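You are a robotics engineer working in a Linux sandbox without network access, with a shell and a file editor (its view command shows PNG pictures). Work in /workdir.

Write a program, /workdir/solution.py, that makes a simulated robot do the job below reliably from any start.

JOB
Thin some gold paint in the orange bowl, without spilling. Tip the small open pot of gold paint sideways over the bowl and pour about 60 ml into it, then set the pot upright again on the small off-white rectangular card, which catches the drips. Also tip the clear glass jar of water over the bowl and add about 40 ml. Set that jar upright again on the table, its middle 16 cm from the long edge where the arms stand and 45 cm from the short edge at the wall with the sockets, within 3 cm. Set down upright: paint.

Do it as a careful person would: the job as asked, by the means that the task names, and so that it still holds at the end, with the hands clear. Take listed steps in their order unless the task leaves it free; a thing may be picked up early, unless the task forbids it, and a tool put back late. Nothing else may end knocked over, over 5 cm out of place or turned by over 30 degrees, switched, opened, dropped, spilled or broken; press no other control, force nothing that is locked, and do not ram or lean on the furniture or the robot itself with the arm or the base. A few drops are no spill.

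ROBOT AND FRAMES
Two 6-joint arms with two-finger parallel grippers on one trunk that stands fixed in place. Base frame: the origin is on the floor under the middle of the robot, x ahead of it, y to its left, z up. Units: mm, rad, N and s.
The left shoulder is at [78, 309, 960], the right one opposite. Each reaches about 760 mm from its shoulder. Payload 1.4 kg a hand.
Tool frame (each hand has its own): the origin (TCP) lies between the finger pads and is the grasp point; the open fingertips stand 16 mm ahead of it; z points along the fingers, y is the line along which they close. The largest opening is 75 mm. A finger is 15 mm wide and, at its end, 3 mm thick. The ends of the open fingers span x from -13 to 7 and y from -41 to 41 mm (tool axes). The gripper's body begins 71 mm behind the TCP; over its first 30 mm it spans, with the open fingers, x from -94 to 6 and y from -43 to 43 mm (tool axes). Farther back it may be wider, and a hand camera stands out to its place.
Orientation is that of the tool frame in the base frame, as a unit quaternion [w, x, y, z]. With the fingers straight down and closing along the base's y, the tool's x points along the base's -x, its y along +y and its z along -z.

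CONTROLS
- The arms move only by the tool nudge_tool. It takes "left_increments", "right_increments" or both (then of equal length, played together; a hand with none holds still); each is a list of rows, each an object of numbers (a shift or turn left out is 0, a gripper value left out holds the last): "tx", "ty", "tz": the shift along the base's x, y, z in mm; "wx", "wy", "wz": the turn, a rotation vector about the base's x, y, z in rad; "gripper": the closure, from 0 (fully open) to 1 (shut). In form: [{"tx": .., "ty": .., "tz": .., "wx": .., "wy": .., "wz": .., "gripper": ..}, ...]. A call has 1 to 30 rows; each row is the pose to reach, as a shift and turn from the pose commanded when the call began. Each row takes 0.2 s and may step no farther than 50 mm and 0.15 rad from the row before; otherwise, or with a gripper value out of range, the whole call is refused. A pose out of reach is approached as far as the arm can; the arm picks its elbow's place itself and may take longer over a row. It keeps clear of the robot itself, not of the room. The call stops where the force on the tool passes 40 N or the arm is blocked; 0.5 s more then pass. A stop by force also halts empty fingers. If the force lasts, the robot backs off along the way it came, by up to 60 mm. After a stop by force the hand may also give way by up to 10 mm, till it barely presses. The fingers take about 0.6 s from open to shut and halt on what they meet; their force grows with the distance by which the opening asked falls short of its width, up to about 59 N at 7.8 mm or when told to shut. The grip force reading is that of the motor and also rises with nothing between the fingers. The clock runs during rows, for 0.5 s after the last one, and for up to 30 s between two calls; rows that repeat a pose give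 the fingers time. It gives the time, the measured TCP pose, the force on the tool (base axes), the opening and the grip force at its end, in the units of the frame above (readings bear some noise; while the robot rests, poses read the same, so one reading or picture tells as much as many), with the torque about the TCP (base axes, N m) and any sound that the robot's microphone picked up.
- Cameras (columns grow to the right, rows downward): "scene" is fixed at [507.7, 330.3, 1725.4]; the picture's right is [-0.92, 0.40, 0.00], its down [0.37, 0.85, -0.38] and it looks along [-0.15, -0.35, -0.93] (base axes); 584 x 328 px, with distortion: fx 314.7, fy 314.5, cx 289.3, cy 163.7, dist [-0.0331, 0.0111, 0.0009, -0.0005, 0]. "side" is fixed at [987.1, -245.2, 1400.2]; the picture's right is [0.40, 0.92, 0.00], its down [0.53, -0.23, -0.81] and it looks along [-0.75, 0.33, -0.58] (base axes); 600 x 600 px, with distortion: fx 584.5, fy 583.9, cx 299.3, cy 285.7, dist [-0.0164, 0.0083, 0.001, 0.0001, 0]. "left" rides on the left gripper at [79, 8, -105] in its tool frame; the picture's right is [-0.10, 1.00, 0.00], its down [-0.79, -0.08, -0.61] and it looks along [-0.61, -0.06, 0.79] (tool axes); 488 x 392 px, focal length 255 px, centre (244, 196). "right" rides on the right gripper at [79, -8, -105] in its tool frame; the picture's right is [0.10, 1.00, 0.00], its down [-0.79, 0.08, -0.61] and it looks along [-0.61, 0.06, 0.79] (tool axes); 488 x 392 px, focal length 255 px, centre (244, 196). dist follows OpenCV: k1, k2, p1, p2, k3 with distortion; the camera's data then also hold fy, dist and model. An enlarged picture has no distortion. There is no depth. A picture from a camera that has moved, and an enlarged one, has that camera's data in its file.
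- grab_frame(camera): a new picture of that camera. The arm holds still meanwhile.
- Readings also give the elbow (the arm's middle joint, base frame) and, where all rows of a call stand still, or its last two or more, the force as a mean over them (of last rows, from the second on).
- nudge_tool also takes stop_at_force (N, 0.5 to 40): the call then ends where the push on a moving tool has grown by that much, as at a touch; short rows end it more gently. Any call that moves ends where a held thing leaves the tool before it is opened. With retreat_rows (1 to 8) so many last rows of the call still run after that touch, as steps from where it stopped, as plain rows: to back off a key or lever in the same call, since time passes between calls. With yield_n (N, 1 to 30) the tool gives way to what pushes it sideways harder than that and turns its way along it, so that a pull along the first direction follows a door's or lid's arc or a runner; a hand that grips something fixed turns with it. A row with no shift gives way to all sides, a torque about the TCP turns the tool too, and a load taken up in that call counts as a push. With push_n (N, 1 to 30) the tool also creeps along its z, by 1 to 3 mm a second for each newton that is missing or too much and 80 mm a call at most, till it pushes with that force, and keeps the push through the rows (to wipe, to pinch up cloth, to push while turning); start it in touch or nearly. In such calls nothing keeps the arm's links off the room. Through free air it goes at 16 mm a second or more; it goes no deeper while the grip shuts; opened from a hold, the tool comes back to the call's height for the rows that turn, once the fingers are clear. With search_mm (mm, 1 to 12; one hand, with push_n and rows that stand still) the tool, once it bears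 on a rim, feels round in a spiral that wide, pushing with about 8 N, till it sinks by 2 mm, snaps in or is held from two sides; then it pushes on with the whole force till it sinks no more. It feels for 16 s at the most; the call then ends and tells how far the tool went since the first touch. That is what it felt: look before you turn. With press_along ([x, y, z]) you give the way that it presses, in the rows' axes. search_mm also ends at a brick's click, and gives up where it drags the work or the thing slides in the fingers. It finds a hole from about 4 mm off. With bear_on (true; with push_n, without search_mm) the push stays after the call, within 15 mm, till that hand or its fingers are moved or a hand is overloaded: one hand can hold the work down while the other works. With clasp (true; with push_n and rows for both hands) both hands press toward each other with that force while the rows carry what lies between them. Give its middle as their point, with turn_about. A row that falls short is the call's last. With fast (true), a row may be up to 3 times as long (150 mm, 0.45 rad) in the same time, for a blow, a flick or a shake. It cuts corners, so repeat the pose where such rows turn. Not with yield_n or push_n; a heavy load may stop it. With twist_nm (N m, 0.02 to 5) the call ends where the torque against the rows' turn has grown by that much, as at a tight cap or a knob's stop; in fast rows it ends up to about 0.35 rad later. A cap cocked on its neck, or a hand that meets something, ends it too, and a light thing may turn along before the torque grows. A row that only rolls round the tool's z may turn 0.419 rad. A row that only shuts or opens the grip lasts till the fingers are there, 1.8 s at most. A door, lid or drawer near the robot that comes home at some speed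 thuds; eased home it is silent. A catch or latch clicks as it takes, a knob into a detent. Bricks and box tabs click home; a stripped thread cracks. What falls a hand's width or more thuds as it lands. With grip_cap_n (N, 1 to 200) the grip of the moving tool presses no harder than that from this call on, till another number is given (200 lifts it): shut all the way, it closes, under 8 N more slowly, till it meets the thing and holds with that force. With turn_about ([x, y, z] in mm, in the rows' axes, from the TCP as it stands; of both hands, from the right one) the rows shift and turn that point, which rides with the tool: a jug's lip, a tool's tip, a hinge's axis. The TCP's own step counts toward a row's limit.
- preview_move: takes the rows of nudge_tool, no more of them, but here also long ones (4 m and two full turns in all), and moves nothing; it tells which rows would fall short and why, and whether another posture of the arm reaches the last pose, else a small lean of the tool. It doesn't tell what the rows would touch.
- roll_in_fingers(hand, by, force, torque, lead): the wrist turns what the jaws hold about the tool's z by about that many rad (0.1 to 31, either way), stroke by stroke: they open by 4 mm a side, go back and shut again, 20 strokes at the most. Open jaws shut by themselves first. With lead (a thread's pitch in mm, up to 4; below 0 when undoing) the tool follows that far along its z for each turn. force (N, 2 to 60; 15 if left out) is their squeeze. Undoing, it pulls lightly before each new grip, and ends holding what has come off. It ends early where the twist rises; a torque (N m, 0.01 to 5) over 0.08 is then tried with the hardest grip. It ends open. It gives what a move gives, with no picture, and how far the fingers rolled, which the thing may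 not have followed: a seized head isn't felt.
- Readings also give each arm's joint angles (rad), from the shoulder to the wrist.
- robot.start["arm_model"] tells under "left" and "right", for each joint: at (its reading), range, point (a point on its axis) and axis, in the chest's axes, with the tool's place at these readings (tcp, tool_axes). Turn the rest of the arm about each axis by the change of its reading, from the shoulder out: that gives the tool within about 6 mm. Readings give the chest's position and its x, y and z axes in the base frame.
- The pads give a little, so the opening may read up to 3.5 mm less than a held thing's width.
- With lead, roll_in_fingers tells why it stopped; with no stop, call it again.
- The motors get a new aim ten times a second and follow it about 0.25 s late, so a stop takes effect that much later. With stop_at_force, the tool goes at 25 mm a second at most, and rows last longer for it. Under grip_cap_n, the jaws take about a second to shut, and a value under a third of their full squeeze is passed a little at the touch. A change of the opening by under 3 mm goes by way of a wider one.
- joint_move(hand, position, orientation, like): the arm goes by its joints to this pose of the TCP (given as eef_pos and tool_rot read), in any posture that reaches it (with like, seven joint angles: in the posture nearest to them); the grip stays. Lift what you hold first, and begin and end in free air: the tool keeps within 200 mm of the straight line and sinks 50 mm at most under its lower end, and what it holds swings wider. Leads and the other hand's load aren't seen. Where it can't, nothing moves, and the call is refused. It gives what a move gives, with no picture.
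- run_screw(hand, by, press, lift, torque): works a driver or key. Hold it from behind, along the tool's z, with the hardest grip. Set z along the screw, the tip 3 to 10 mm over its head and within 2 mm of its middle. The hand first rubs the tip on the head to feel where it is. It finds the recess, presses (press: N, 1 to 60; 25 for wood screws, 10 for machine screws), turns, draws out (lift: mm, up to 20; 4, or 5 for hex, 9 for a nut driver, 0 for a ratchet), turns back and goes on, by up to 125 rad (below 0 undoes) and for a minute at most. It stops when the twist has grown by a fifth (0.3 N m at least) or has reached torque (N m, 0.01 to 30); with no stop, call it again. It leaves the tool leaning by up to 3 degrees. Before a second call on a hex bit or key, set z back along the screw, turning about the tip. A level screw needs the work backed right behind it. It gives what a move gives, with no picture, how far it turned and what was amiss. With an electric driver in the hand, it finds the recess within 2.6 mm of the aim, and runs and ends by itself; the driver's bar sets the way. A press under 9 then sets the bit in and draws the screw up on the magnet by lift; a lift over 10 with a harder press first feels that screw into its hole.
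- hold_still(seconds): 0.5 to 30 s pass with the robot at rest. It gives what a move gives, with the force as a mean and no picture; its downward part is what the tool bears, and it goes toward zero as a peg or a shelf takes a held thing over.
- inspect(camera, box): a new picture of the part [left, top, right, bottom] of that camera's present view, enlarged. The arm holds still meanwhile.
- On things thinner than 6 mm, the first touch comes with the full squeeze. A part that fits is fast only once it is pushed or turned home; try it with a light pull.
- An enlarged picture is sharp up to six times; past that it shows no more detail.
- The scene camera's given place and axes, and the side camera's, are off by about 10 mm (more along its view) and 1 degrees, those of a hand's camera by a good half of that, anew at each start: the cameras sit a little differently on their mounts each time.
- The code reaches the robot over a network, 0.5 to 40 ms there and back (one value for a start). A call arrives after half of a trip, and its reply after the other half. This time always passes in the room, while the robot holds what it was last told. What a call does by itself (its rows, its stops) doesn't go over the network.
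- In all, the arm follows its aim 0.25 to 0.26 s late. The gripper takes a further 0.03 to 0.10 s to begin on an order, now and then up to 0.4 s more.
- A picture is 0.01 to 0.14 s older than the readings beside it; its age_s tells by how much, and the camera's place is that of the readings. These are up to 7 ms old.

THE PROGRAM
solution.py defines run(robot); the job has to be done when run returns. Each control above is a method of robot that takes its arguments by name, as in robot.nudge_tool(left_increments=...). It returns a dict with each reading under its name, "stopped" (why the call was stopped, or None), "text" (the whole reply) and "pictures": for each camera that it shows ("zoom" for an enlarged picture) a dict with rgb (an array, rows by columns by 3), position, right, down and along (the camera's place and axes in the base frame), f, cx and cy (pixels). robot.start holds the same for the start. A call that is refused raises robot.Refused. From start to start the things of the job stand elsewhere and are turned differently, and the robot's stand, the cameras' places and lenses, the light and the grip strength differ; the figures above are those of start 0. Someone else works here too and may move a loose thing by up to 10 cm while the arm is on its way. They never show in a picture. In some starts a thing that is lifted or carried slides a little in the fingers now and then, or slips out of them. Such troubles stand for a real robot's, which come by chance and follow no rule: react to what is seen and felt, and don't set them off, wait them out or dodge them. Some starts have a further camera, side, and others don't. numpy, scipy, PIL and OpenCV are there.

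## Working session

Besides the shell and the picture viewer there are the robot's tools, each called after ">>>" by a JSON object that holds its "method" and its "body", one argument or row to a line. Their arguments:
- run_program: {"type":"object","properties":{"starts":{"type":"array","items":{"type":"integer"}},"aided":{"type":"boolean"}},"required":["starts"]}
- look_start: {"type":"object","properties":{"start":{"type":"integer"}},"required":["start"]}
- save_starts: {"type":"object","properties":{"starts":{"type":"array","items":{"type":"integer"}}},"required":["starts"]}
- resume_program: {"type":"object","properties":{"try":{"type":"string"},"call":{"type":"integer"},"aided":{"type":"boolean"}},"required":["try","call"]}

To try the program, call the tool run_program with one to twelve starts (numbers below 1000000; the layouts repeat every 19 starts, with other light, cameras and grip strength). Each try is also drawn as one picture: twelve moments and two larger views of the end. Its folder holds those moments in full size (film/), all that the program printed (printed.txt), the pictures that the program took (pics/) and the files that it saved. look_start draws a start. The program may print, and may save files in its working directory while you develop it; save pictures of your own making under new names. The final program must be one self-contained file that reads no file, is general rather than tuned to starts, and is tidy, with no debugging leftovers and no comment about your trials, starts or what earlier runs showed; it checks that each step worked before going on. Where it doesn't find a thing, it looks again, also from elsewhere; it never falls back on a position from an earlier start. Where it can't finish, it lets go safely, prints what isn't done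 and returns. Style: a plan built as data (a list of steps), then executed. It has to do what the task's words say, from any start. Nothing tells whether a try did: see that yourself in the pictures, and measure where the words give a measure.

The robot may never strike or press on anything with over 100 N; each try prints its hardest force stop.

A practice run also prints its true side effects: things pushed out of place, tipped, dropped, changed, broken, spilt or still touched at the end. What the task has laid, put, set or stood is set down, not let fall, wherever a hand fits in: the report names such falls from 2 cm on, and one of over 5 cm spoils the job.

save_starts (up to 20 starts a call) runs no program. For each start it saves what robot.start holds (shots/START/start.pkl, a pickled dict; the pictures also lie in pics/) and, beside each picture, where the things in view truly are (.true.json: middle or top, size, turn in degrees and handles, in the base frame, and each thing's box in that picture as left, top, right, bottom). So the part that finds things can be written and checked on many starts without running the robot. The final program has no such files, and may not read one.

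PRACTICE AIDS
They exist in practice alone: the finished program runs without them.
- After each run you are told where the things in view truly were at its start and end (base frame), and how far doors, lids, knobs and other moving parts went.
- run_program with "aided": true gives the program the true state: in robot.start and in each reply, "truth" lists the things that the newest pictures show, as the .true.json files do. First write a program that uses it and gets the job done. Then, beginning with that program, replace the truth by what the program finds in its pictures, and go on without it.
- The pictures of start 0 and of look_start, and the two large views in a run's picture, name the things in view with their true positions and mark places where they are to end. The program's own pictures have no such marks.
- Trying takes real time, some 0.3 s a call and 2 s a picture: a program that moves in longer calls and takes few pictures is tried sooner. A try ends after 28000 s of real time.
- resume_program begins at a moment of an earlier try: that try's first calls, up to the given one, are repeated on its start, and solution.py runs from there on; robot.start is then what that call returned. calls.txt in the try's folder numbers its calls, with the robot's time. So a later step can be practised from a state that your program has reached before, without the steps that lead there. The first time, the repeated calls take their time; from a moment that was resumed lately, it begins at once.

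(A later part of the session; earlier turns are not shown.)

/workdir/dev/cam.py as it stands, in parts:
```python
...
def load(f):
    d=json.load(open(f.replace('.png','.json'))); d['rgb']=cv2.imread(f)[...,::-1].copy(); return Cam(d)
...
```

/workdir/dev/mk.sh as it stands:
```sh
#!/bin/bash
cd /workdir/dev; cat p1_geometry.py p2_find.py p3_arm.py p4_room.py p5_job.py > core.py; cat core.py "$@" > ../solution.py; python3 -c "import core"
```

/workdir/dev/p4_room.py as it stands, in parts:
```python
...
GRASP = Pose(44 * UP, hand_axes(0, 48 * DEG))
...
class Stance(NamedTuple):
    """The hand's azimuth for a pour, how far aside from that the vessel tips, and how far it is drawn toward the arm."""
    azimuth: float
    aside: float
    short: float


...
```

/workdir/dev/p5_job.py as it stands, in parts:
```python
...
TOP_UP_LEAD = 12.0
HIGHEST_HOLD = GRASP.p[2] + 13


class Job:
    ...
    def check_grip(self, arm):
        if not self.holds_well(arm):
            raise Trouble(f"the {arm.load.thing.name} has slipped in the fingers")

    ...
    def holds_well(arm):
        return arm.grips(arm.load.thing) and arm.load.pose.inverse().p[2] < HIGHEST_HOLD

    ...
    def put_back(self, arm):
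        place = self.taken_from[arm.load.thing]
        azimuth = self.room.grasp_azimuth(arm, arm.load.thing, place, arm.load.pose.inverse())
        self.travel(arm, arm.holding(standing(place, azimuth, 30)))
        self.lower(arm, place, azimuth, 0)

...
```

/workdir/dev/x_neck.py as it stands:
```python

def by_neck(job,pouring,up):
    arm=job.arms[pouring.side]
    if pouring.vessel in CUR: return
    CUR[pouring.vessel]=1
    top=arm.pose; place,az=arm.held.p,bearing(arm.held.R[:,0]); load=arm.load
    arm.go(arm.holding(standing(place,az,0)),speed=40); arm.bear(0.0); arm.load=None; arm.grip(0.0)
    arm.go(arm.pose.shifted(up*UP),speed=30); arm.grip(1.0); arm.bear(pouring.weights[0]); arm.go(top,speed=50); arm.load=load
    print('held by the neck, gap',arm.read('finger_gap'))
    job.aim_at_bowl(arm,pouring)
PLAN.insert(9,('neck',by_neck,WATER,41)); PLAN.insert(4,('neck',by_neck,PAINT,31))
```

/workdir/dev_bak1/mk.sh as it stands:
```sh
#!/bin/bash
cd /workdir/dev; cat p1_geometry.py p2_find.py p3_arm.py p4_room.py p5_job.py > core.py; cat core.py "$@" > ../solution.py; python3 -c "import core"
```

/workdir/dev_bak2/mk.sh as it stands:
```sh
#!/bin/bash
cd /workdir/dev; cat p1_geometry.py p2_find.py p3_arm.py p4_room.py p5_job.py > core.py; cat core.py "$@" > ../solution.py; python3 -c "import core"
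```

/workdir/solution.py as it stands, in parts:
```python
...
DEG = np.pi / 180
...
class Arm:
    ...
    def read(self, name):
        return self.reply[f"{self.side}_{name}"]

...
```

```bash
cd /workdir/dev; cat p2_find.py; cat t_end.py t_jarend.py; ls /workdir /workdir/dev_bak2
```

```text
# ---------------------------------------------------------------- finding things

class Ring(NamedTuple):
    """A level circle on a thing: an edge, or a stripe of half width band. Only its near arc may show."""
    height: float
    radius: float
    band: float = 0.0
    arc: float = np.pi

    def lines(self, eye):
        angles = bearing(eye) + np.linspace(-self.arc, self.arc, int(13 * self.arc))
        return [np.c_[self.radius * np.cos(angles), self.radius * np.sin(angles), np.full(len(angles), self.height)]]


class Wall(NamedTuple):
    """An upright round wall, which shows as two straight lines."""
    low: float
    high: float
    radius: float
    band: float = 0.0

    def lines(self, eye):
        half = np.arccos(self.radius / max(np.hypot(*eye[:2]), self.radius))
        heights = np.linspace(self.low, self.high, 11)[:, None] * UP
        return [self.radius * heading(bearing(eye) + side * half) + heights for side in (-1, 1)]


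class Sheet(NamedTuple):
    """A level rectangle."""
    height: float
    length: float
    width: float
    band: float = 0.0

    def lines(self, eye):
        reach = [self.length / 2, self.width / 2, self.height]
        corners = np.array([[1, 1, 1], [-1, 1, 1], [-1, -1, 1], [1, -1, 1]]) * reach
        return [np.linspace(a, b, 17)[2:-2] for a, b in zip(corners, np.roll(corners, 1, 0))]


class Hoop(NamedTuple):
    """The thin, round ring near a vessel's top, and the contrast that its edges have in an enlarged picture."""
    height: float
    radius: float
    tube: float
    contrast: float
    golden: bool = False


class Thing(NamedTuple):
    """The size and looks of a thing: its outline, the score that proves it, and the colour inside one of its fills."""
    name: str
    radius: float
    height: float
    parts: tuple
    proof: float
    colour: tuple
    colour_spread: tuple
    fills: tuple
    yaws: tuple = (0.0,)
    hoop: Hoop = None

    def hull(self, margin=0.0):
        rim = (self.radius + margin) * unit_circle(12)
        return np.vstack([rim + height * UP for height in (-margin, self.height / 2, self.height + margin)])


BOWL = Thing("bowl", 59.5, 51, (Ring(51, 58.3),), 0.7, (0.50, 0.60), (0.12, 0.25), (Ring(51, 58.3),))
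POT = Thing("paint pot", 30, 86, (Ring(70, 23.3, 1.5), Ring(2.5, 26.3, arc=1.3), Wall(8, 45, 28.2)), 0.46,
            (0.25, 1.05), (0.09, 0.25), (Ring(50, 26.5), Ring(26, 26.5)), hoop=Hoop(70, 23.5, 1.15, 0.135, golden=True))
JAR = Thing("water jar", 36, 90, (Ring(89, 31.7, 2.2), Ring(0.5, 33, arc=1.3), Ring(2, 31.5, 2.2, arc=1.3),
                                  Wall(30, 70, 35), Wall(6, 28, 32.6)), 0.32,
            (-0.06, 0.0), (0.03, 0.035), (Ring(41.6, 32.5), Ring(29, 32.5)), hoop=Hoop(89, 31.5, 1.7, 0.012))
CARD = Thing("card", 70, 3, (Sheet(3, 120, 72),), 0.6, (0.05, 0.07), (0.018, 0.03), (Sheet(3, 120, 72),),
             tuple(np.arange(12) * 15 * DEG))
THINGS = (BOWL, POT, JAR, CARD)
BOWL_DEPTHS, BOWL_RADII, BOWL_VOLUMES = (5, 18, 51), (38.5, 44.1, 56), (0, 60, 320)
JAR_BORE = 32.5


class Sighting(NamedTuple):
    """A thing's pose, and how well a picture bears it out."""
    pose: Pose
    score: float


def likeness(view, thing):
    """How near each pixel is to the thing's colour, 0 to 1, with the table taken as grey."""
    shade = blur(np.log(view.rgb + 12.0), 1.0)
    chroma = shade[..., :2] - shade[..., 1:]
    light = np.where(view.free, view.rgb.min(-1), 0)
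    chroma -= np.median(chroma[light >= np.percentile(light[view.free], 65)], 0)
    return np.exp(-0.5 * (((chroma - thing.colour) / thing.colour_spread) ** 2).sum(-1)).astype(np.float32)


def outline(parts, pose, eye):
    """The short pieces of line that the parts show to the eye: their middles, spans and bands."""
    pieces = []
    for part in parts:
        for line in part.lines(pose.inverse().apply(eye)):
            line = pose.apply(line)
            pieces.append(np.c_[(line[1:] + line[:-1]) / 2, line[1:] - line[:-1], np.full(len(line) - 1, part.band)])
    pieces = np.vstack(pieces)
    return pieces[:, :3], pieces[:, 3:6], pieces[:, 6]


def outline_scores(view, parts, pose, offsets, softness):
    """How well the picture shows the parts, up to 1, for each offset from the pose. Both its directions must agree."""
    middles, spans, bands = outline(parts, pose, view.pose.p)
    scale = view.f / np.linalg.norm(middles - view.pose.p, axis=-1)
    shade = blur(np.log(view.rgb + 12.0), max(0.6, 0.7 * softness * scale.mean()))
    along = view.project(middles + spans / 2) - view.project(middles - spans / 2)
    lengths = np.linalg.norm(along, axis=-1) + 1e-6
    shares = along ** 2 / lengths[:, None]
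    along *= (np.maximum(1.0, scale * np.maximum(1.6 * bands, softness)) / lengths)[:, None]
    across = along[:, ::-1] * [1, -1]
    turns = Rotation.from_rotvec(offsets[:, 3:]).as_matrix()
    pivot = middles.mean(0)
    pixels = view.project((middles - pivot) @ turns.transpose(0, 2, 1) + pivot + offsets[:, None, :3])
    middle, left, right, ahead, behind = (sample(shade, pixels + step) for step in (0, across, -across, along, -along))
    edge, slope, stripe, bump = ((change ** 2).sum(-1) for change in (
        left - right, ahead - behind, 2 * middle - left - right, 2 * middle - ahead - behind))
    wanted, other = np.where(bands > 0, stripe, edge), np.where(bands > 0, bump + 0.3 * edge, slope)
    shown = view.sees(pixels)
    scores = (shown * (wanted - other) / (wanted + other + 0.03 ** 2)) @ shares
    return np.sort(scores / np.maximum(shown @ shares, 0.45 * shares.sum(0)), 1) @ [0.75, 0.25]


def fit(view, parts, pose, freedoms, reach):
    """The pose that best explains the picture, within reach along the freedoms; in doubt, the nearer one."""
    best = np.zeros(len(freedoms))
    for step, count in ((1.5, int(reach / 1.5)), (0.6, 3), (0.2, 3)):
        grid = best + step * np.mgrid[(slice(-count, count + 1),) * len(freedoms)].reshape(len(freedoms), -1).T
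        scores = outline_scores(view, parts, pose, grid @ freedoms, max(0.7 * step, 0.5))
        index = np.argmax(scores - 0.003 * np.linalg.norm(grid, axis=1))
        best = grid[index]
    pivot = Pose(outline(parts, pose, view.pose.p)[0].mean(0), pose.R)
    return Sighting(pivot.moved(best @ freedoms) @ pivot.inverse() @ pose, scores[index])


def on_table(thing):
    """The freedoms of a thing that stands on the table."""
    return np.diag([1, 1, 0, 0, 0, 0.02])[[0, 1, 5] if len(thing.yaws) > 1 else [0, 1]]


def colour_scores(view, like, fill, centres, yaw):
    """How much more of the colour there is inside the fill than around it, at each centre."""
    rim = np.vstack(fill.lines(np.ones(3)))[::2] @ rotation(yaw * UP).T
    shares = []
    for size in (0.8, 1.35):
        pixels = view.project(centres[:, None] + rim * [size, size, 1])
        shown = view.sees(pixels)
        shares.append((sample(like, pixels) * shown).sum(1) / np.maximum(shown.sum(1), 0.5 * len(rim)))
    return shares[0] - shares[1]


def search(view, thing, centres):
    """The likeliest pose of the thing, standing near one of the centres, or None."""
    like = likeness(view, thing)
    centres = centres[sample(blur(like, 8), view.project(centres + thing.fills[0].height * UP)) > 0.03]
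    if not len(centres):
        return None
    scores = np.max([[colour_scores(view, like, fill, centres, yaw) for yaw in thing.yaws] for fill in thing.fills], 0)
    best, found = 0.14, None
    for _ in range(4):
        turn, index = np.unravel_index(scores.argmax(), scores.shape)
        if scores[turn, index] < 0.1:
            break
        sighting = fit(view, thing.parts, Pose(centres[index], rotation(thing.yaws[turn] * UP)), on_table(thing), 12)
        if sighting.score > thing.proof and sighting.score * scores[turn, index] > best:
            best, found = sighting.score * scores[turn, index], sighting.pose
        scores[:, np.linalg.norm(centres - centres[index], axis=1) < 30] = 0
    return found


def slide(view, hoop, held, pads):
    """The pose of a held vessel that may have slid down and turned about the pads, from the edges of its hoop.

    The golden hoop is seen nearly edge-on, where its arcs hide each other's inner edges and its outline is the same
    from above as from below. Its colour tells which it is: the far arc looks greyer through the glass.
    """
    drops, turns = np.mgrid[-3:40:0.2, -2:13:0.5].reshape(2, -1)
    axes = Rotation.from_rotvec(np.outer(turns * DEG, [0, -1, 0])).as_matrix()
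    shifts = pads - axes @ pads - drops[:, None] * UP

    def along(image, line):
        return sample(image, view.project(held.apply(line @ axes.transpose(0, 2, 1) + shifts[:, None])))

    around = np.array([point for point in unit_circle(44) if abs(point[0]) > 0.3])
    core, eye = hoop.radius * around + hoop.height * UP, held.inverse().apply(view.pose.p)
    aside = np.cross(np.cross(UP, around), core - eye)
    aside *= hoop.tube / np.linalg.norm(aside, axis=1, keepdims=True)
    shade = blur(np.log(view.rgb + 12.0), 1.0)
    down, across = np.linalg.norm(np.gradient(shade, axis=(0, 1)), axis=-1)
    steps = np.maximum(down - 0.7 * across, 0)
    edges = [along(steps / (steps + hoop.contrast), core + side * aside) for side in (-1, 1)]
    doubts = 0.004 * np.hypot(drops, turns)
    if hoop.golden:
        gaps = np.outer(((eye - shifts) * axes[..., 2]).sum(1) - hoop.height, abs(core[:, 0] / eye[0]))
        outer, inner = np.where(gaps > 0, edges, edges[::-1])
        edges = outer, np.where(abs(gaps) > hoop.tube, inner, 0.9 * outer)
        gold, near = along(shade[..., 1] - shade[..., 2], core), core[:, 0] < 0
        doubts += np.maximum(np.median(gold[:, ~near], 1) - np.median(gold[:, near], 1), 0)
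    best = np.argmax(np.sqrt(edges[0] * edges[1]).mean(1) - doubts)
    return held @ Pose(shifts[best], axes[best])


def bowl_content(view, bowl):
    """The millilitres in the bowl, from where the orange of its far wall meets the liquid."""
    heights = np.arange(7, 42, 0.25)
    radii = np.interp(heights, BOWL_DEPTHS, BOWL_RADII)
    around = np.array([heading(bearing(bowl.p - view.pose.p) + turn) for turn in np.linspace(-50, 50, 41) * DEG])
    pixels = view.project(bowl.p + radii[:, None, None] * around + heights[:, None, None] * UP)
    shade, shown = np.log(sample(view.rgb, pixels) + 6.0), view.sees(pixels)
    redness = np.ma.array(shade[..., 0] - shade[..., 1], mask=~shown)
    rises = redness[10:] - redness[:-10]
    steps = np.convolve(np.ma.median(rises, axis=1).filled(0) * (rises.count(1) > 9), np.ones(7) / 7, "same")
    return np.interp(heights[steps.argmax() + 5], BOWL_DEPTHS, BOWL_VOLUMES) if steps.max() > 0.06 else 0.0


def jar_content(view, held):
    """The millilitres in the upright jar, from the line that the water draws on its wall."""
    heights = np.arange(18, 48, 0.25)
    around = unit_circle(72)
    nearness = around @ heading(bearing(view.pose.p - held.p))
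    around, outward = around[abs(nearness) > 0.5], -np.sign(nearness[abs(nearness) > 0.5, None]) * [0, 1.5]
    pixels = view.project(held.apply(heights[:, None] * UP)[:, None] + JAR_BORE * around)
    shade = blur(np.log(view.rgb + 12.0), 0.6)
    inside, outside = sample(shade, pixels - outward), sample(shade, pixels + outward)
    step = np.linalg.norm(inside - outside, axis=-1)
    clutter = np.linalg.norm(inside - np.median(inside, 1, keepdims=True), axis=-1)
    return np.pi * JAR_BORE ** 2 * heights[(step / (step + 2 * clutter + 0.03)).mean(1).argmax()] / 1000


class Edge(NamedTuple):
    """An edge of the table: a point on it, and the direction from it onto the table."""
    point: np.ndarray
    inward: np.ndarray


def table_edge(view, near, inward, reach, length, turns):
    """The straight line at which the table's veins end, within reach of a point, or None."""
    shade = blur(np.log(view.rgb.mean(-1) + 12), 1.0)
    depths, strip = np.arange(-reach, reach), 30
    best, edge = 0.22, None
    for turn in turns:
        normal = rotation(turn * UP) @ inward
        along = np.arange(-length / 2, length / 2, 2)[:, None] * np.cross(UP, normal)
        pixels = view.project(near + depths[:, None, None] * normal + along)
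        grey, shown = sample(shade, pixels), view.sees(pixels)
        count = np.where(shown.mean(1) > 0.3, shown.sum(1), np.nan)
        veined = ((cv2.morphologyEx(grey, cv2.MORPH_BLACKHAT, np.ones((1, 7))) > 0.07) * shown).sum(1) / count
        step = np.abs(cv2.blur(np.roll(grey, 2, 0) - np.roll(grey, -2, 0), (15, 1)))
        straight = (step / (step + 0.05) * shown).sum(1) / count
        means = np.convolve(veined, np.ones(strip) / strip, "valid")
        inner, outer = means[strip:-1], means[:-strip - 1]
        scores = np.nan_to_num(straight[strip:-strip] * inner / (inner + outer + 0.05))
        if scores.max() > best:
            best, edge = scores.max(), Edge(near + depths[scores.argmax() + strip] * normal, normal)
    return edge
import sys,glob,cv2,numpy as np,re,os
from lg import sheet
items=[]
for d in sorted(glob.glob(f'../runs/{sys.argv[1]}_*')):
    s=d.split('start')[-1]
    left=sorted(glob.glob(d+'/pics/*_left.png')); right=sorted(glob.glob(d+'/pics/*_right.png'))
    end=sorted(glob.glob(d+'/film/*'))[-1]
    calls=open(d+'/calls.txt').read().split('\n'); names=[c.split()[-1] for c in calls if c]
    hunts=[i+1 for i in range(len(names)-9) if names[i]=='grab_frame' and all(n=='inspect' for n in names[i+1:i+10])]
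    print(s,'scene looks at calls',hunts,open(d+'/printed.txt').read().replace('\n',' | '))
    rd=lambda f:cv2.imread(f)[...,::-1].copy()
    e=rd(end); e=cv2.resize(e,(int(e.shape[1]*392/e.shape[0]),392)); x=(e.shape[1]-488)//2+40
    items+=[(s+' end',e[:,x:x+488].copy()),(s+' pot',rd(left[-1])),(s+' jar',rd(right[-1]))]
sheet(items,6,300)
import sys; sys.dont_write_bytecode=True
from t_remeasure import *
from lg import sheet,dots
def level(v,p):
    hs=np.arange(15,50,0.25); ar=unit_circle(72); n=ar@heading(bearing(v.pose.p-p.p)); sh=blur(np.log(v.rgb[...,0]+12.),0.6); out=[]
    for sel,sg in ((n>0.6,1),(n<-0.6,-1)):
        g=np.array([sample(sh,v.project(p.apply(JAR_BORE*ar[sel]+h*UP))) for h in hs]); st=sg*np.median(g[:-12]-g[12:],1); out.append(st)
    return [hs[6+s.argmax()] for s in (*out,out[0]+out[1])]
def two(d):
    cv2.setNumThreads(1)
    fs=sorted(glob.glob(d+'/pics/*.png'))
    k=[i for i,f in enumerate(fs) if f.endswith('scene.png')][1]
    top=top_view(pic(fs[k]),[pic(f) for f in fs[k+1:k+10]])
    lean=TableMap(top).lean([handmask(pic(d+f'/pics/000_{s}.png')) for s in('left','right')])
    top=top.placed(top.pose.moved(lean)); T=TableMap(top)
    spots=plane_grid(TableMap.CORNER,np.array(TableMap.SHAPE)//4,step=4).reshape(-1,3); spots=spots[(spots[:,0]<650)&(spots[:,1]<-80)&(spots[:,1]>-450)]
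    lefts=[f for f in fs if f.endswith('left.png')]; rights=[f for f in fs if f.endswith('right.png') and f>lefts[-1]]
    out=[];ims=[]
    for f in (rights[1],rights[-1]):
        v=handmask(pic(f)); r=T.locate(v,True)
        if r is None: out.append(None); continue
        v=v.placed(r[0]); p=search(v,JAR,spots)
        if p is None: out.append(None); continue
        p=fit(v,JAR.parts,p,on_table(JAR),4).pose; L=level(v,p); out.append(L)
        u,w=v.project(p.apply(45*UP)); M=np.array([[3,0,150-3*u],[0,3,210-3*w]]); im=cv2.warpAffine(v.rgb,M,(300,420),flags=cv2.INTER_CUBIC)
        for r_,h,c in ((JAR_BORE,np.mean(L[:2]),(255,0,0)),(31.7,89,(0,0,255))): dots(im,v.project(p.apply(r_*unit_circle(24)+h*UP))*3+M[:,2],c,14)
        ims.append((d[-3:],im))
    return d[-3:],[w for w in open(d+'/printed.txt').read().split() if w.isdigit()],out,ims
if __name__=='__main__':
    items=[]
    with Pool(4) as p:
        for s,said,out,ims in p.imap(two,sorted(sum((glob.glob('../runs/'+a+'_*') for a in sys.argv[1:]),[]))):
            items+=ims; print(s,said,np.array(out,object).tolist(),'' if None in out else 'poured %.0f'%(np.pi*JAR_BORE**2/1000*(np.mean(out[0][:2])-np.mean(out[1][:2]))),flush=True)
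    sheet(items,10,195)
/workdir:
dev
dev_bak1
dev_bak2
m.png
m1.png
m_obj.png
m_p.png
m_scene0.png
m_scene1.png
m_scene2.png
m_scene3.png
m_w.png
pics
runs
shots
solution.py
start0

/workdir/dev_bak2:
bot.py
cam.py
cases.py
core.py
d_log.py
e1.py
e2.py
e3.py
e4.py
e5.py
ed.py
final_v1.py
final_v2.py
final_v3.py
kin.py
lg.py
log.txt
mk.sh
mk_held.py
mk_tops.py
mont.py
p1_geometry.py
p2_find.py
p2_find_v3.py
p3_arm.py
p4_room.py
p5_job.py
p5_job_v1.py
probe_rows.pkl
reg.py
slides.py
t_18.py
t_a.py
t_aside.py
t_bench.py
t_bowls.py
t_close.py
t_col.py
t_e2.py
t_edge.py
t_fg.py
t_fit.py
t_glimpse.py
t_hand.py
t_hoop.py
t_hoop10.py
t_hoop11.py
t_hoop2.py
t_hoop3.py
t_hoop4.py
t_hoop5.py
t_hoop6.py
t_hoop7.py
t_hoop8.py
t_hoop9.py
t_hough.py
t_jl.py
t_late.py
t_lens.py
t_lev.py
t_level.py
t_met.py
t_met2.py
t_met3.py
t_mix.py
t_model.py
t_plan.py
t_probe.py
t_probe2.py
t_pv.py
t_reg.py
t_rim.py
t_scene.py
t_sl.py
t_slide.py
t_slide0.py
t_slide1.py
t_slide2.py
t_slide3.py
t_stance.py
t_there.py
t_there2.py
t_tips.py
t_un.py
t_v.py
t_vol.py
t_vol2.py
t_vol3.py
t_wall.py
t_wall2.py
t_wl.py
t_wl2.py
t_z.py
walls.py
wl.pkl
x_collect.py
x_content.py
x_dry.py
x_exp1.py
x_moved.py
x_probe.py
x_rim.py
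x_under.py
x_watch.py
x_which.py
```

```bash
cd /workdir/dev; python3 - <<'E'
import re
s=open('p4_room.py').read()
s=s.replace('''"""The hand's azimuth for a pour, how far aside from that the vessel tips, and how far it is drawn toward the arm."""''','''"""The hand's azimuth for a pour, how far aside from that the vessel tips, and how far short the lip stays."""''')
open('p4_room.py','w').write(s)
s=open('p5_job.py').read()
s=s.replace('''HIGHEST_HOLD = GRASP.p[2] + 13
''','''HIGHEST_HOLD = GRASP.p[2] + 13
CROOKED_HOLD = 5 * DEG
''')
s=s.replace('''                if not self.holds_well(arm):
                    self.put_back(arm)''','''                if not self.holds_well(arm) or (GRASP @ arm.load.pose).tilt > CROOKED_HOLD:
                    self.put_back(arm)''')
open('p5_job.py','w').write(s)
E
./mk.sh d_log.py x_neck.py; awk 'length>120{print FILENAME": "FNR}' p*.py; grep -n "CROOKED" ../solution.py
```

```text
1078:CROOKED_HOLD = 5 * DEG
1426:                if not self.holds_well(arm) or (GRASP @ arm.load.pose).tilt > CROOKED_HOLD:
```

>>> {"method": "run_program", "body": {
  "starts": [193,200],
  "aided": true
}}

```text
start 193: the program ran to its end; ended at 265 s after 184 calls; force stops 0; side effects: none; picture: runs/057_start193/film.png
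truly, at the start (base frame, mm): poster paint jar middle [504.0, 88.0, 793.0], turned 29.0 degrees; bead bowl middle [514.0, -149.0, 775.0], turned 27.0 degrees; cardboard gift tag middle [543.0, 256.0, 751.0], turned 110.0 degrees; rinsing jar middle [382.0, -245.0, 795.0], turned -88.0 degrees; craft table front top [445.0, 20.0, 750.0], turned -90.0 degrees; lid middle [380.0, 170.0, 757.0], turned -90.0 degrees
truly, at the end (base frame, mm): poster paint jar middle [548.0, 253.0, 795.0], turned 39.0 degrees; bead bowl middle [514.0, -149.0, 775.0], turned 27.0 degrees; cardboard gift tag middle [544.0, 256.0, 751.0], turned 110.0 degrees; rinsing jar middle [481.0, -288.0, 795.0], turned -143.0 degrees; craft table front top [445.0, 20.0, 750.0], turned -90.0 degrees
truly, parts that move: glue gun trigger turns from 0 (shut) to 16 (open) degrees: -0 at the start, -0 to -0 on the way, -0 at the end; glue gun stand turns from 0 (shut) to 135 (open) degrees: -0 at the start, -0 to -0 on the way, -0 at the end; socket switch turns from 0 (shut) to 16 (open) degrees: 0 at the start, 0 to 0 on the way, 0 at the end; glue gun switch slides from 0 (shut) to 9 (open) mm: -0 at the start, -0 to -0 on the way, -0 at the end
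held by the neck, gap 43.0
Trouble in the step 'neck': the paint pot has slipped in the fingers.
The level shows about 54 ml poured from the paint pot.
held by the neck, gap 70.0
Trouble in the step 'neck': the water jar has slipped in the fingers.
The level shows about 44 ml poured from the water jar.
Done.

start 200: the program ran to its end; ended at 325 s after 215 calls; force stops 0; side effects: none; picture: runs/057_start200/film.png
truly, at the start (base frame, mm): poster paint jar middle [490.0, 86.0, 793.0], turned -13.0 degrees; bead bowl middle [455.0, -57.0, 775.0], turned 94.0 degrees; cardboard gift tag middle [523.0, 226.0, 751.0], turned 65.0 degrees; rinsing jar middle [415.0, -302.0, 795.0], turned 11.0 degrees; craft table front top [445.0, 70.0, 750.0], turned -90.0 degrees; lid middle [380.0, 220.0, 757.0], turned -90.0 degrees
truly, at the end (base frame, mm): poster paint jar middle [520.0, 225.0, 795.0], turned 6.0 degrees; bead bowl middle [455.0, -57.0, 775.0], turned 94.0 degrees; cardboard gift tag middle [523.0, 226.0, 751.0], turned 65.0 degrees; rinsing jar middle [480.0, -237.0, 795.0], turned 35.0 degrees; craft table front top [445.0, 70.0, 750.0], turned -90.0 degrees; lid middle [380.0, 220.0, 757.0], turned -90.0 degrees; socket switch middle [652.0, -658.0, 920.0], turned to 0.0 degrees (shut 0.0, open 16.0)
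truly, parts that move: socket switch turns from 0 (shut) to 16 (open) degrees: 0 at the start, 0 to 0 on the way, 0 at the end; glue gun trigger turns from 0 (shut) to 16 (open) degrees: -0 at the start, -0 to -0 on the way, -0 at the end; glue gun stand turns from 0 (shut) to 135 (open) degrees: -0 at the start, -0 to -0 on the way, -0 at the end; glue gun switch slides from 0 (shut) to 9 (open) mm: -0 at the start, -0 to -0 on the way, -0 at the end
held by the neck, gap 58.1
Trouble in the step 'neck': the paint pot has slipped in the fingers.
The level shows about 64 ml poured from the paint pot.
held by the neck, gap 71.5
Trouble in the step 'neck': the water jar has slipped in the fingers.
The level shows about 41 ml poured from the water jar.
Done.
```

```bash
cd /workdir/dev; ./mk.sh; cp ../solution.py ../dev_bak2/final_v4.py; md5sum ../solution.py; wc -l ../solution.py; grep -n -i "truth\|pickle\|open(" ../solution.py
```

```text
34be82530439af33562903c74db39149  ../solution.py
1481 ../solution.py
```

>>> {"method": "run_program", "body": {
  "starts": [204,205,206,207,208,209,210,211,212,213]
}}

```text
start 204: the program ran to its end; ended at 159 s after 113 calls; force stops 0; side effects: none; picture: runs/058_start204/film.png
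truly, at the start (base frame, mm): poster paint jar middle [428.0, 214.0, 793.0], turned -33.0 degrees; bead bowl middle [441.0, 29.0, 775.0], turned -14.0 degrees; cardboard gift tag middle [474.0, 327.0, 751.0], turned 62.0 degrees; rinsing jar middle [322.0, -144.0, 795.0], turned 113.0 degrees; craft table front top [395.0, 120.0, 750.0], turned -90.0 degrees; lid middle [330.0, 270.0, 757.0], turned -90.0 degrees
truly, at the end (base frame, mm): poster paint jar middle [473.0, 326.0, 795.0], turned -11.0 degrees; bead bowl middle [441.0, 29.0, 775.0], turned -14.0 degrees; cardboard gift tag middle [474.0, 327.0, 751.0], turned 62.0 degrees; rinsing jar middle [431.0, -184.0, 795.0], turned 76.0 degrees; craft table front top [395.0, 120.0, 750.0], turned -90.0 degrees; lid middle [330.0, 270.0, 757.0], turned -90.0 degrees; socket switch middle [602.0, -608.0, 920.0], turned to 0.0 degrees (shut 0.0, open 16.0); glue gun plug middle [690.0, -607.0, 920.0], turned 180.0 degrees
truly, parts that move: socket switch turns from 0 (shut) to 16 (open) degrees: 0 at the start, 0 to 0 on the way, 0 at the end; glue gun stand turns from 0 (shut) to 135 (open) degrees: -0 at the start, -0 to -0 on the way, -0 at the end; glue gun trigger turns from 0 (shut) to 16 (open) degrees: -0 at the start, -0 to -0 on the way, -0 at the end; glue gun switch slides from 0 (shut) to 9 (open) mm: -0 at the start, -0 to -0 on the way, -0 at the end
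The level shows about 52 ml poured from the paint pot.
The level shows about 38 ml poured from the water jar.
Done.

start 205: the program ran to its end; ended at 166 s after 115 calls; force stops 0; side effects: none; picture: runs/058_start205/film.png
truly, at the start (base frame, mm): poster paint jar middle [512.0, 52.0, 793.0], turned -5.0 degrees; bead bowl middle [512.0, -87.0, 775.0], turned -69.0 degrees; cardboard gift tag middle [472.0, 263.0, 751.0], turned 0.0 degrees; rinsing jar middle [410.0, -266.0, 795.0], turned 162.0 degrees; craft table front top [445.0, 20.0, 750.0], turned -90.0 degrees; lid middle [380.0, 170.0, 757.0], turned -90.0 degrees
truly, at the end (base frame, mm): poster paint jar middle [472.0, 264.0, 795.0], turned 35.0 degrees; bead bowl middle [512.0, -87.0, 775.0], turned -69.0 degrees; cardboard gift tag middle [472.0, 263.0, 751.0], turned 0.0 degrees; rinsing jar middle [480.0, -273.0, 795.0], turned 135.0 degrees; craft table front top [445.0, 20.0, 750.0], turned -90.0 degrees; lid middle [380.0, 170.0, 757.0], turned -90.0 degrees
truly, parts that move: socket switch turns from 0 (shut) to 16 (open) degrees: 0 at the start, 0 to 0 on the way, 0 at the end; glue gun trigger turns from 0 (shut) to 16 (open) degrees: -0 at the start, -0 to -0 on the way, -0 at the end; glue gun stand turns from 0 (shut) to 135 (open) degrees: -0 at the start, -0 to -0 on the way, -0 at the end; glue gun switch slides from 0 (shut) to 9 (open) mm: -0 at the start, -0 to -0 on the way, -0 at the end
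The level shows about 62 ml poured from the paint pot.
The level shows about 40 ml poured from the water jar.
Done.

start 206: the program ran to its end; ended at 171 s after 115 calls; force stops 0; side effects: none; picture: runs/058_start206/film.png
truly, at the start (base frame, mm): poster paint jar middle [470.0, 69.0, 793.0], turned 108.0 degrees; bead bowl middle [570.0, -58.0, 775.0], turned 173.0 degrees; cardboard gift tag middle [522.0, 189.0, 751.0], turned -105.0 degrees; rinsing jar middle [388.0, -305.0, 795.0], turned -10.0 degrees; craft table front top [445.0, 70.0, 750.0], turned -90.0 degrees; lid middle [380.0, 220.0, 757.0], turned -90.0 degrees
truly, at the end (base frame, mm): poster paint jar middle [522.0, 188.0, 795.0], turned 123.0 degrees; bead bowl middle [570.0, -58.0, 775.0], turned 173.0 degrees; cardboard gift tag middle [522.0, 189.0, 751.0], turned -105.0 degrees; rinsing jar middle [483.0, -235.0, 795.0], turned -42.0 degrees; craft table front top [445.0, 70.0, 750.0], turned -90.0 degrees; lid middle [380.0, 220.0, 757.0], turned -90.0 degrees; socket switch middle [652.0, -658.0, 920.0], turned to 0.0 degrees (shut 0.0, open 16.0)
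truly, parts that move: socket switch turns from 0 (shut) to 16 (open) degrees: 0 at the start, 0 to 0 on the way, 0 at the end; glue gun switch slides from 0 (shut) to 9 (open) mm: -0 at the start, -0 to -0 on the way, -0 at the end; glue gun trigger turns from 0 (shut) to 16 (open) degrees: -0 at the start, -0 to -0 on the way, -0 at the end; glue gun stand turns from 0 (shut) to 135 (open) degrees: -0 at the start, -0 to -0 on the way, -0 at the end
The level shows about 60 ml poured from the paint pot.
The level shows about 43 ml poured from the water jar.
Done.

start 207: the program ran to its end; ended at 167 s after 114 calls; force stops 0; side effects: none; picture: runs/058_start207/film.png
truly, at the start (base frame, mm): poster paint jar middle [523.0, 133.0, 793.0], turned 50.0 degrees; bead bowl middle [460.0, -16.0, 775.0], turned 170.0 degrees; cardboard gift tag middle [478.0, 254.0, 751.0], turned 83.0 degrees; rinsing jar middle [405.0, -254.0, 795.0], turned 122.0 degrees; craft table front top [445.0, 70.0, 750.0], turned -90.0 degrees; lid middle [380.0, 220.0, 757.0], turned -90.0 degrees
truly, at the end (base frame, mm): poster paint jar middle [479.0, 253.0, 795.0], turned 68.0 degrees; bead bowl middle [460.0, -16.0, 775.0], turned 170.0 degrees; cardboard gift tag middle [478.0, 254.0, 751.0], turned 83.0 degrees; rinsing jar middle [480.0, -236.0, 795.0], turned 103.0 degrees; craft table front top [445.0, 70.0, 750.0], turned -90.0 degrees; lid middle [380.0, 220.0, 757.0], turned -90.0 degrees; socket switch middle [652.0, -658.0, 920.0], turned to 0.0 degrees (shut 0.0, open 16.0)
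truly, parts that move: socket switch turns from 0 (shut) to 16 (open) degrees: 0 at the start, 0 to 0 on the way, 0 at the end; glue gun trigger turns from 0 (shut) to 16 (open) degrees: -0 at the start, -0 to -0 on the way, -0 at the end; glue gun stand turns from 0 (shut) to 135 (open) degrees: -0 at the start, -0 to -0 on the way, -0 at the end; glue gun switch slides from 0 (shut) to 9 (open) mm: -0 at the start, -0 to -0 on the way, -0 at the end
The level shows about 64 ml poured from the paint pot.
The level shows about 43 ml poured from the water jar.
Done.

start 208: the program ran to its end; ended at 191 s after 126 calls; force stops 0; side effects: none; picture: runs/058_start208/film.png
truly, at the start (base frame, mm): poster paint jar middle [456.0, 44.0, 793.0], turned 132.0 degrees; bead bowl middle [604.0, -28.0, 775.0], turned -73.0 degrees; cardboard gift tag middle [555.0, 307.0, 751.0], turned 92.0 degrees; rinsing jar middle [404.0, -247.0, 795.0], turned 121.0 degrees; craft table front top [495.0, 70.0, 750.0], turned -90.0 degrees; lid middle [430.0, 220.0, 757.0], turned -90.0 degrees
truly, at the end (base frame, mm): poster paint jar middle [557.0, 306.0, 795.0], turned 167.0 degrees; bead bowl middle [604.0, -28.0, 775.0], turned -73.0 degrees; cardboard gift tag middle [555.0, 307.0, 751.0], turned 92.0 degrees; rinsing jar middle [530.0, -234.0, 795.0], turned 96.0 degrees; craft table front top [495.0, 70.0, 750.0], turned -90.0 degrees; lid middle [430.0, 220.0, 757.0], turned -90.0 degrees
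truly, parts that move: socket switch turns from 0 (shut) to 16 (open) degrees: 0 at the start, 0 to 0 on the way, 0 at the end; glue gun trigger turns from 0 (shut) to 16 (open) degrees: -0 at the start, -0 to -0 on the way, -0 at the end; glue gun stand turns from 0 (shut) to 135 (open) degrees: -0 at the start, -0 to -0 on the way, -0 at the end; glue gun switch slides from 0 (shut) to 9 (open) mm: -0 at the start, -0 to -0 on the way, -0 at the end
The level shows about 64 ml poured from the paint pot.
Trouble in the step 'pick up the water jar': the water jar seems to have been moved.
The level shows about 39 ml poured from the water jar.
Done.

start 209: the program ran to its end; ended at 167 s after 114 calls; force stops 0; side effects: none; picture: runs/058_start209/film.png
truly, at the start (base frame, mm): poster paint jar middle [506.0, 75.0, 793.0], turned 27.0 degrees; bead bowl middle [372.0, -78.0, 775.0], turned 0.0 degrees; cardboard gift tag middle [535.0, 270.0, 751.0], turned -113.0 degrees; rinsing jar middle [373.0, -270.0, 795.0], turned -104.0 degrees; craft table front top [445.0, 20.0, 750.0], turned -90.0 degrees; lid middle [380.0, 170.0, 757.0], turned -90.0 degrees
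truly, at the end (base frame, mm): poster paint jar middle [535.0, 270.0, 795.0], turned 46.0 degrees; bead bowl middle [372.0, -78.0, 775.0], turned 0.0 degrees; cardboard gift tag middle [535.0, 270.0, 751.0], turned -113.0 degrees; rinsing jar middle [479.0, -279.0, 795.0], turned -149.0 degrees; craft table front top [445.0, 20.0, 750.0], turned -90.0 degrees; lid middle [380.0, 170.0, 757.0], turned -90.0 degrees; socket switch middle [652.0, -708.0, 920.0], turned to 0.0 degrees (shut 0.0, open 16.0)
truly, parts that move: socket switch turns from 0 (shut) to 16 (open) degrees: 0 at the start, 0 to 0 on the way, 0 at the end; glue gun trigger turns from 0 (shut) to 16 (open) degrees: -0 at the start, -0 to -0 on the way, -0 at the end; glue gun stand turns from 0 (shut) to 135 (open) degrees: -0 at the start, -0 to -0 on the way, -0 at the end; glue gun switch slides from 0 (shut) to 9 (open) mm: -0 at the start, -0 to -0 on the way, -0 at the end
The level shows about 62 ml poured from the paint pot.
The level shows about 41 ml poured from the water jar.
Done.

start 210: the program ran to its end; ended at 169 s after 115 calls; force stops 0; side effects: none; picture: runs/058_start210/film.png
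truly, at the start (base frame, mm): poster paint jar middle [568.0, 73.0, 793.0], turned 158.0 degrees; bead bowl middle [535.0, -65.0, 775.0], turned 96.0 degrees; cardboard gift tag middle [574.0, 214.0, 751.0], turned 110.0 degrees; rinsing jar middle [410.0, -217.0, 795.0], turned 32.0 degrees; craft table front top [495.0, 70.0, 750.0], turned -90.0 degrees; lid middle [430.0, 220.0, 757.0], turned -90.0 degrees
truly, at the end (base frame, mm): poster paint jar middle [572.0, 213.0, 795.0], turned -178.0 degrees; bead bowl middle [535.0, -65.0, 775.0], turned 96.0 degrees; cardboard gift tag middle [574.0, 214.0, 751.0], turned 110.0 degrees; rinsing jar middle [531.0, -233.0, 795.0], turned 3.0 degrees; craft table front top [495.0, 70.0, 750.0], turned -90.0 degrees; lid middle [430.0, 220.0, 757.0], turned -90.0 degrees
truly, parts that move: socket switch turns from 0 (shut) to 16 (open) degrees: 0 at the start, 0 to 0 on the way, 0 at the end; glue gun switch slides from 0 (shut) to 9 (open) mm: -0 at the start, -0 to -0 on the way, -0 at the end; glue gun trigger turns from 0 (shut) to 16 (open) degrees: -0 at the start, -0 to -0 on the way, -0 at the end; glue gun stand turns from 0 (shut) to 135 (open) degrees: -0 at the start, -0 to -0 on the way, -0 at the end
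The level shows about 62 ml poured from the paint pot.
The level shows about 38 ml poured from the water jar.
Done.

start 211: the program ran to its end; ended at 161 s after 114 calls; force stops 0; side effects: none; picture: runs/058_start211/film.png
truly, at the start (base frame, mm): poster paint jar middle [446.0, 144.0, 793.0], turned 173.0 degrees; bead bowl middle [396.0, -10.0, 775.0], turned -107.0 degrees; cardboard gift tag middle [401.0, 359.0, 751.0], turned 43.0 degrees; rinsing jar middle [309.0, -177.0, 795.0], turned 24.0 degrees; craft table front top [395.0, 70.0, 750.0], turned -90.0 degrees; lid middle [330.0, 220.0, 757.0], turned -90.0 degrees; glue gun stand middle [643.0, -143.0, 766.0], turned to -0.0 degrees (shut 0.0, open 135.0); loaded glue stick middle [703.0, -237.0, 868.0], turned 124.0 degrees; glue gun middle [681.0, -204.0, 778.0], turned 124.0 degrees; glue gun trigger middle [689.0, -217.0, 794.0], turned to -0.0 degrees (shut 0.0, open 16.0)
truly, at the end (base frame, mm): poster paint jar middle [401.0, 357.0, 795.0], turned -125.0 degrees; bead bowl middle [396.0, -10.0, 775.0], turned -107.0 degrees; cardboard gift tag middle [401.0, 359.0, 751.0], turned 43.0 degrees; rinsing jar middle [432.0, -235.0, 795.0], turned -24.0 degrees; craft table front top [395.0, 70.0, 750.0], turned -90.0 degrees; socket switch middle [602.0, -658.0, 920.0], turned to 0.0 degrees (shut 0.0, open 16.0); lid middle [330.0, 220.0, 757.0], turned -90.0 degrees
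truly, parts that move: glue gun stand turns from 0 (shut) to 135 (open) degrees: -0 at the start, -0 to -0 on the way, -0 at the end; glue gun trigger turns from 0 (shut) to 16 (open) degrees: -0 at the start, -0 to -0 on the way, -0 at the end; socket switch turns from 0 (shut) to 16 (open) degrees: 0 at the start, 0 to 0 on the way, 0 at the end; glue gun switch slides from 0 (shut) to 9 (open) mm: -0 at the start, -0 to -0 on the way, -0 at the end
The level shows about 58 ml poured from the paint pot.
The level shows about 36 ml poured from the water jar.
Done.

start 212: the program ran to its end; ended at 167 s after 115 calls; force stops 0; side effects: none; picture: runs/058_start212/film.png
truly, at the start (base frame, mm): poster paint jar middle [504.0, 88.0, 793.0], turned 29.0 degrees; bead bowl middle [514.0, -149.0, 775.0], turned 27.0 degrees; cardboard gift tag middle [543.0, 256.0, 751.0], turned 110.0 degrees; rinsing jar middle [382.0, -245.0, 795.0], turned -88.0 degrees; craft table front top [445.0, 20.0, 750.0], turned -90.0 degrees; lid middle [380.0, 170.0, 757.0], turned -90.0 degrees
truly, at the end (base frame, mm): poster paint jar middle [543.0, 254.0, 795.0], turned 48.0 degrees; bead bowl middle [514.0, -149.0, 775.0], turned 27.0 degrees; cardboard gift tag middle [543.0, 256.0, 751.0], turned 110.0 degrees; rinsing jar middle [480.0, -285.0, 795.0], turned -104.0 degrees; craft table front top [445.0, 20.0, 750.0], turned -90.0 degrees
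truly, parts that move: socket switch turns from 0 (shut) to 16 (open) degrees: 0 at the start, 0 to 0 on the way, 0 at the end; glue gun trigger turns from 0 (shut) to 16 (open) degrees: -0 at the start, -0 to -0 on the way, -0 at the end; glue gun stand turns from 0 (shut) to 135 (open) degrees: -0 at the start, -0 to -0 on the way, -0 at the end; glue gun switch slides from 0 (shut) to 9 (open) mm: -0 at the start, -0 to -0 on the way, -0 at the end
The level shows about 51 ml poured from the paint pot.
The level shows about 40 ml poured from the water jar.
Done.

start 213: the program ran to its end; ended at 248 s after 169 calls; force stops 0; side effects: none; picture: runs/058_start213/film.png
truly, at the start (base frame, mm): poster paint jar middle [394.0, 49.0, 793.0], turned 51.0 degrees; bead bowl middle [472.0, -87.0, 775.0], turned 14.0 degrees; cardboard gift tag middle [505.0, 191.0, 751.0], turned 114.0 degrees; rinsing jar middle [367.0, -307.0, 795.0], turned -168.0 degrees; craft table front top [445.0, 20.0, 750.0], turned -90.0 degrees; lid middle [380.0, 170.0, 757.0], turned -90.0 degrees
truly, at the end (base frame, mm): poster paint jar middle [505.0, 189.0, 795.0], turned 91.0 degrees; bead bowl middle [472.0, -87.0, 775.0], turned 14.0 degrees; cardboard gift tag middle [505.0, 191.0, 751.0], turned 114.0 degrees; rinsing jar middle [482.0, -281.0, 795.0], turned -121.0 degrees; craft table front top [445.0, 20.0, 750.0], turned -90.0 degrees
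truly, parts that move: socket switch turns from 0 (shut) to 16 (open) degrees: 0 at the start, 0 to 0 on the way, 0 at the end; glue gun trigger turns from 0 (shut) to 16 (open) degrees: -0 at the start, -0 to -0 on the way, -0 at the end; glue gun stand turns from 0 (shut) to 135 (open) degrees: -0 at the start, -0 to -0 on the way, -0 at the end; glue gun switch slides from 0 (shut) to 9 (open) mm: -0 at the start, -0 to -0 on the way, -0 at the end
Trouble in the step 'pick up the paint pot': the left arm stopped short: stopped in row 8 (left hand): the held thing left the tool; the commanded pose is now the measured one.
Trouble in the step 'pick up the paint pot': the left arm stopped short: stopped in row 8 (left hand): the held thing left the tool; the commanded pose is now the measured one.
The level shows about 50 ml poured from the paint pot.
The level shows about 37 ml poured from the water jar.
Done.
```

```bash
cd /workdir/dev; python3 t_end.py 058 | cut -c1-60; cp ../m.png ../m1.png; python3 t_jarend.py 058; cat ../runs/058_start213/calls.txt | head -80 | tr '\n' ';'
```

```text
204 scene looks at calls [2] The level shows about 52 ml pou
205 scene looks at calls [3] The level shows about 62 ml pou
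206 scene looks at calls [3] The level shows about 60 ml pou
207 scene looks at calls [3] The level shows about 64 ml pou
208 scene looks at calls [3] The level shows about 64 ml pou
209 scene looks at calls [3] The level shows about 62 ml pou
210 scene looks at calls [3] The level shows about 62 ml pou
211 scene looks at calls [3] The level shows about 58 ml pou
212 scene looks at calls [3] The level shows about 51 ml pou
213 scene looks at calls [3] Trouble in the step 'pick up th
204 ['52', '38'] [[np.float64(41.0), np.float64(43.0), np.float64(42.5)], [np.float64(26.5), np.float64(30.25), np.float64(29.5)]] poured 45
205 ['62', '40'] [[np.float64(38.0), np.float64(40.75), np.float64(40.25)], [np.float64(26.5), np.float64(28.75), np.float64(28.5)]] poured 39
206 ['60', '43'] [[np.float64(39.75), np.float64(42.5), np.float64(42.25)], [np.float64(26.75), np.float64(30.5), np.float64(30.0)]] poured 41
207 ['64', '43'] [[np.float64(39.75), np.float64(42.25), np.float64(41.5)], [np.float64(28.0), np.float64(31.25), np.float64(30.5)]] poured 38
208 ['64', '39'] [[np.float64(39.25), np.float64(41.25), np.float64(41.25)], [np.float64(27.0), np.float64(30.75), np.float64(30.75)]] poured 38
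209 ['62', '41'] [[np.float64(37.5), np.float64(41.25), np.float64(41.0)], [np.float64(27.5), np.float64(30.0), np.float64(30.0)]] poured 35
210 ['62', '38'] [[np.float64(40.75), np.float64(41.25), np.float64(40.75)], [np.float64(31.5), np.float64(31.75), np.float64(31.5)]] poured 31
211 ['58', '36'] [[np.float64(46.0), np.float64(42.25), np.float64(42.25)], [np.float64(30.75), np.float64(32.0), np.float64(32.0)]] poured 42
212 ['51', '40'] [[np.float64(39.75), np.float64(38.75), np.float64(39.25)], [np.float64(25.75), np.float64(25.25), np.float64(25.25)]] poured 46
213 ['8', '8', '50', '37'] [[np.float64(38.5), np.float64(40.25), np.float64(39.75)], [np.float64(29.75), np.float64(30.75), np.float64(30.75)]] poured 30
1 3.2 s nudge_tool;2 7.2 s nudge_tool;3 7.2 s grab_frame;4 7.2 s inspect;5 7.2 s inspect;6 7.2 s inspect;7 7.2 s inspect;8 7.2 s inspect;9 7.2 s inspect;10 7.2 s inspect;11 7.2 s inspect;12 7.3 s inspect;13 14.7 s grab_frame;14 17.4 s nudge_tool;15 17.4 s grab_frame;16 19.2 s nudge_tool;17 19.3 s grab_frame;18 21.4 s nudge_tool;19 28.0 s nudge_tool;20 29.1 s nudge_tool;21 29.1 s grab_frame;22 32.2 s nudge_tool;23 32.2 s grab_frame;24 35.4 s nudge_tool;25 35.4 s grab_frame;26 37.5 s nudge_tool;27 37.5 s grab_frame;28 39.2 s nudge_tool;29 39.2 s grab_frame;30 41.1 s nudge_tool;31 42.4 s nudge_tool;32 42.4 s grab_frame;33 42.5 s inspect;34 43.9 s nudge_tool;35 46.4 s nudge_tool;36 47.4 s hold_still;37 48.8 s nudge_tool;38 50.3 s nudge_tool;39 53.0 s nudge_tool;40 54.0 s hold_still;41 56.5 s nudge_tool;42 56.5 s grab_frame;43 59.7 s nudge_tool;44 59.7 s grab_frame;45 61.8 s nudge_tool;46 61.8 s grab_frame;47 63.5 s nudge_tool;48 63.5 s grab_frame;49 65.4 s nudge_tool;50 66.7 s nudge_tool;51 66.7 s grab_frame;52 66.9 s inspect;53 68.3 s nudge_tool;54 70.8 s nudge_tool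;55 71.8 s hold_still;56 73.2 s nudge_tool;57 74.7 s nudge_tool;58 77.4 s nudge_tool;59 78.4 s hold_still;60 80.9 s nudge_tool;61 80.9 s grab_frame;62 84.2 s nudge_tool;63 84.2 s grab_frame;64 86.3 s nudge_tool;65 86.3 s grab_frame;66 88.1 s nudge_tool;67 88.1 s grab_frame;68 90.0 s nudge_tool;69 91.3 s nudge_tool;70 91.3 s grab_frame;71 91.5 s inspect;72 92.8 s nudge_tool;73 94.9 s nudge_tool;74 94.9 s grab_frame;75 95.2 s inspect;76 97.6 s nudge_tool;77 97.6 s grab_frame;78 97.8 s inspect;79 100.9 s nudge_tool;80 101.0 s grab_frame;
```

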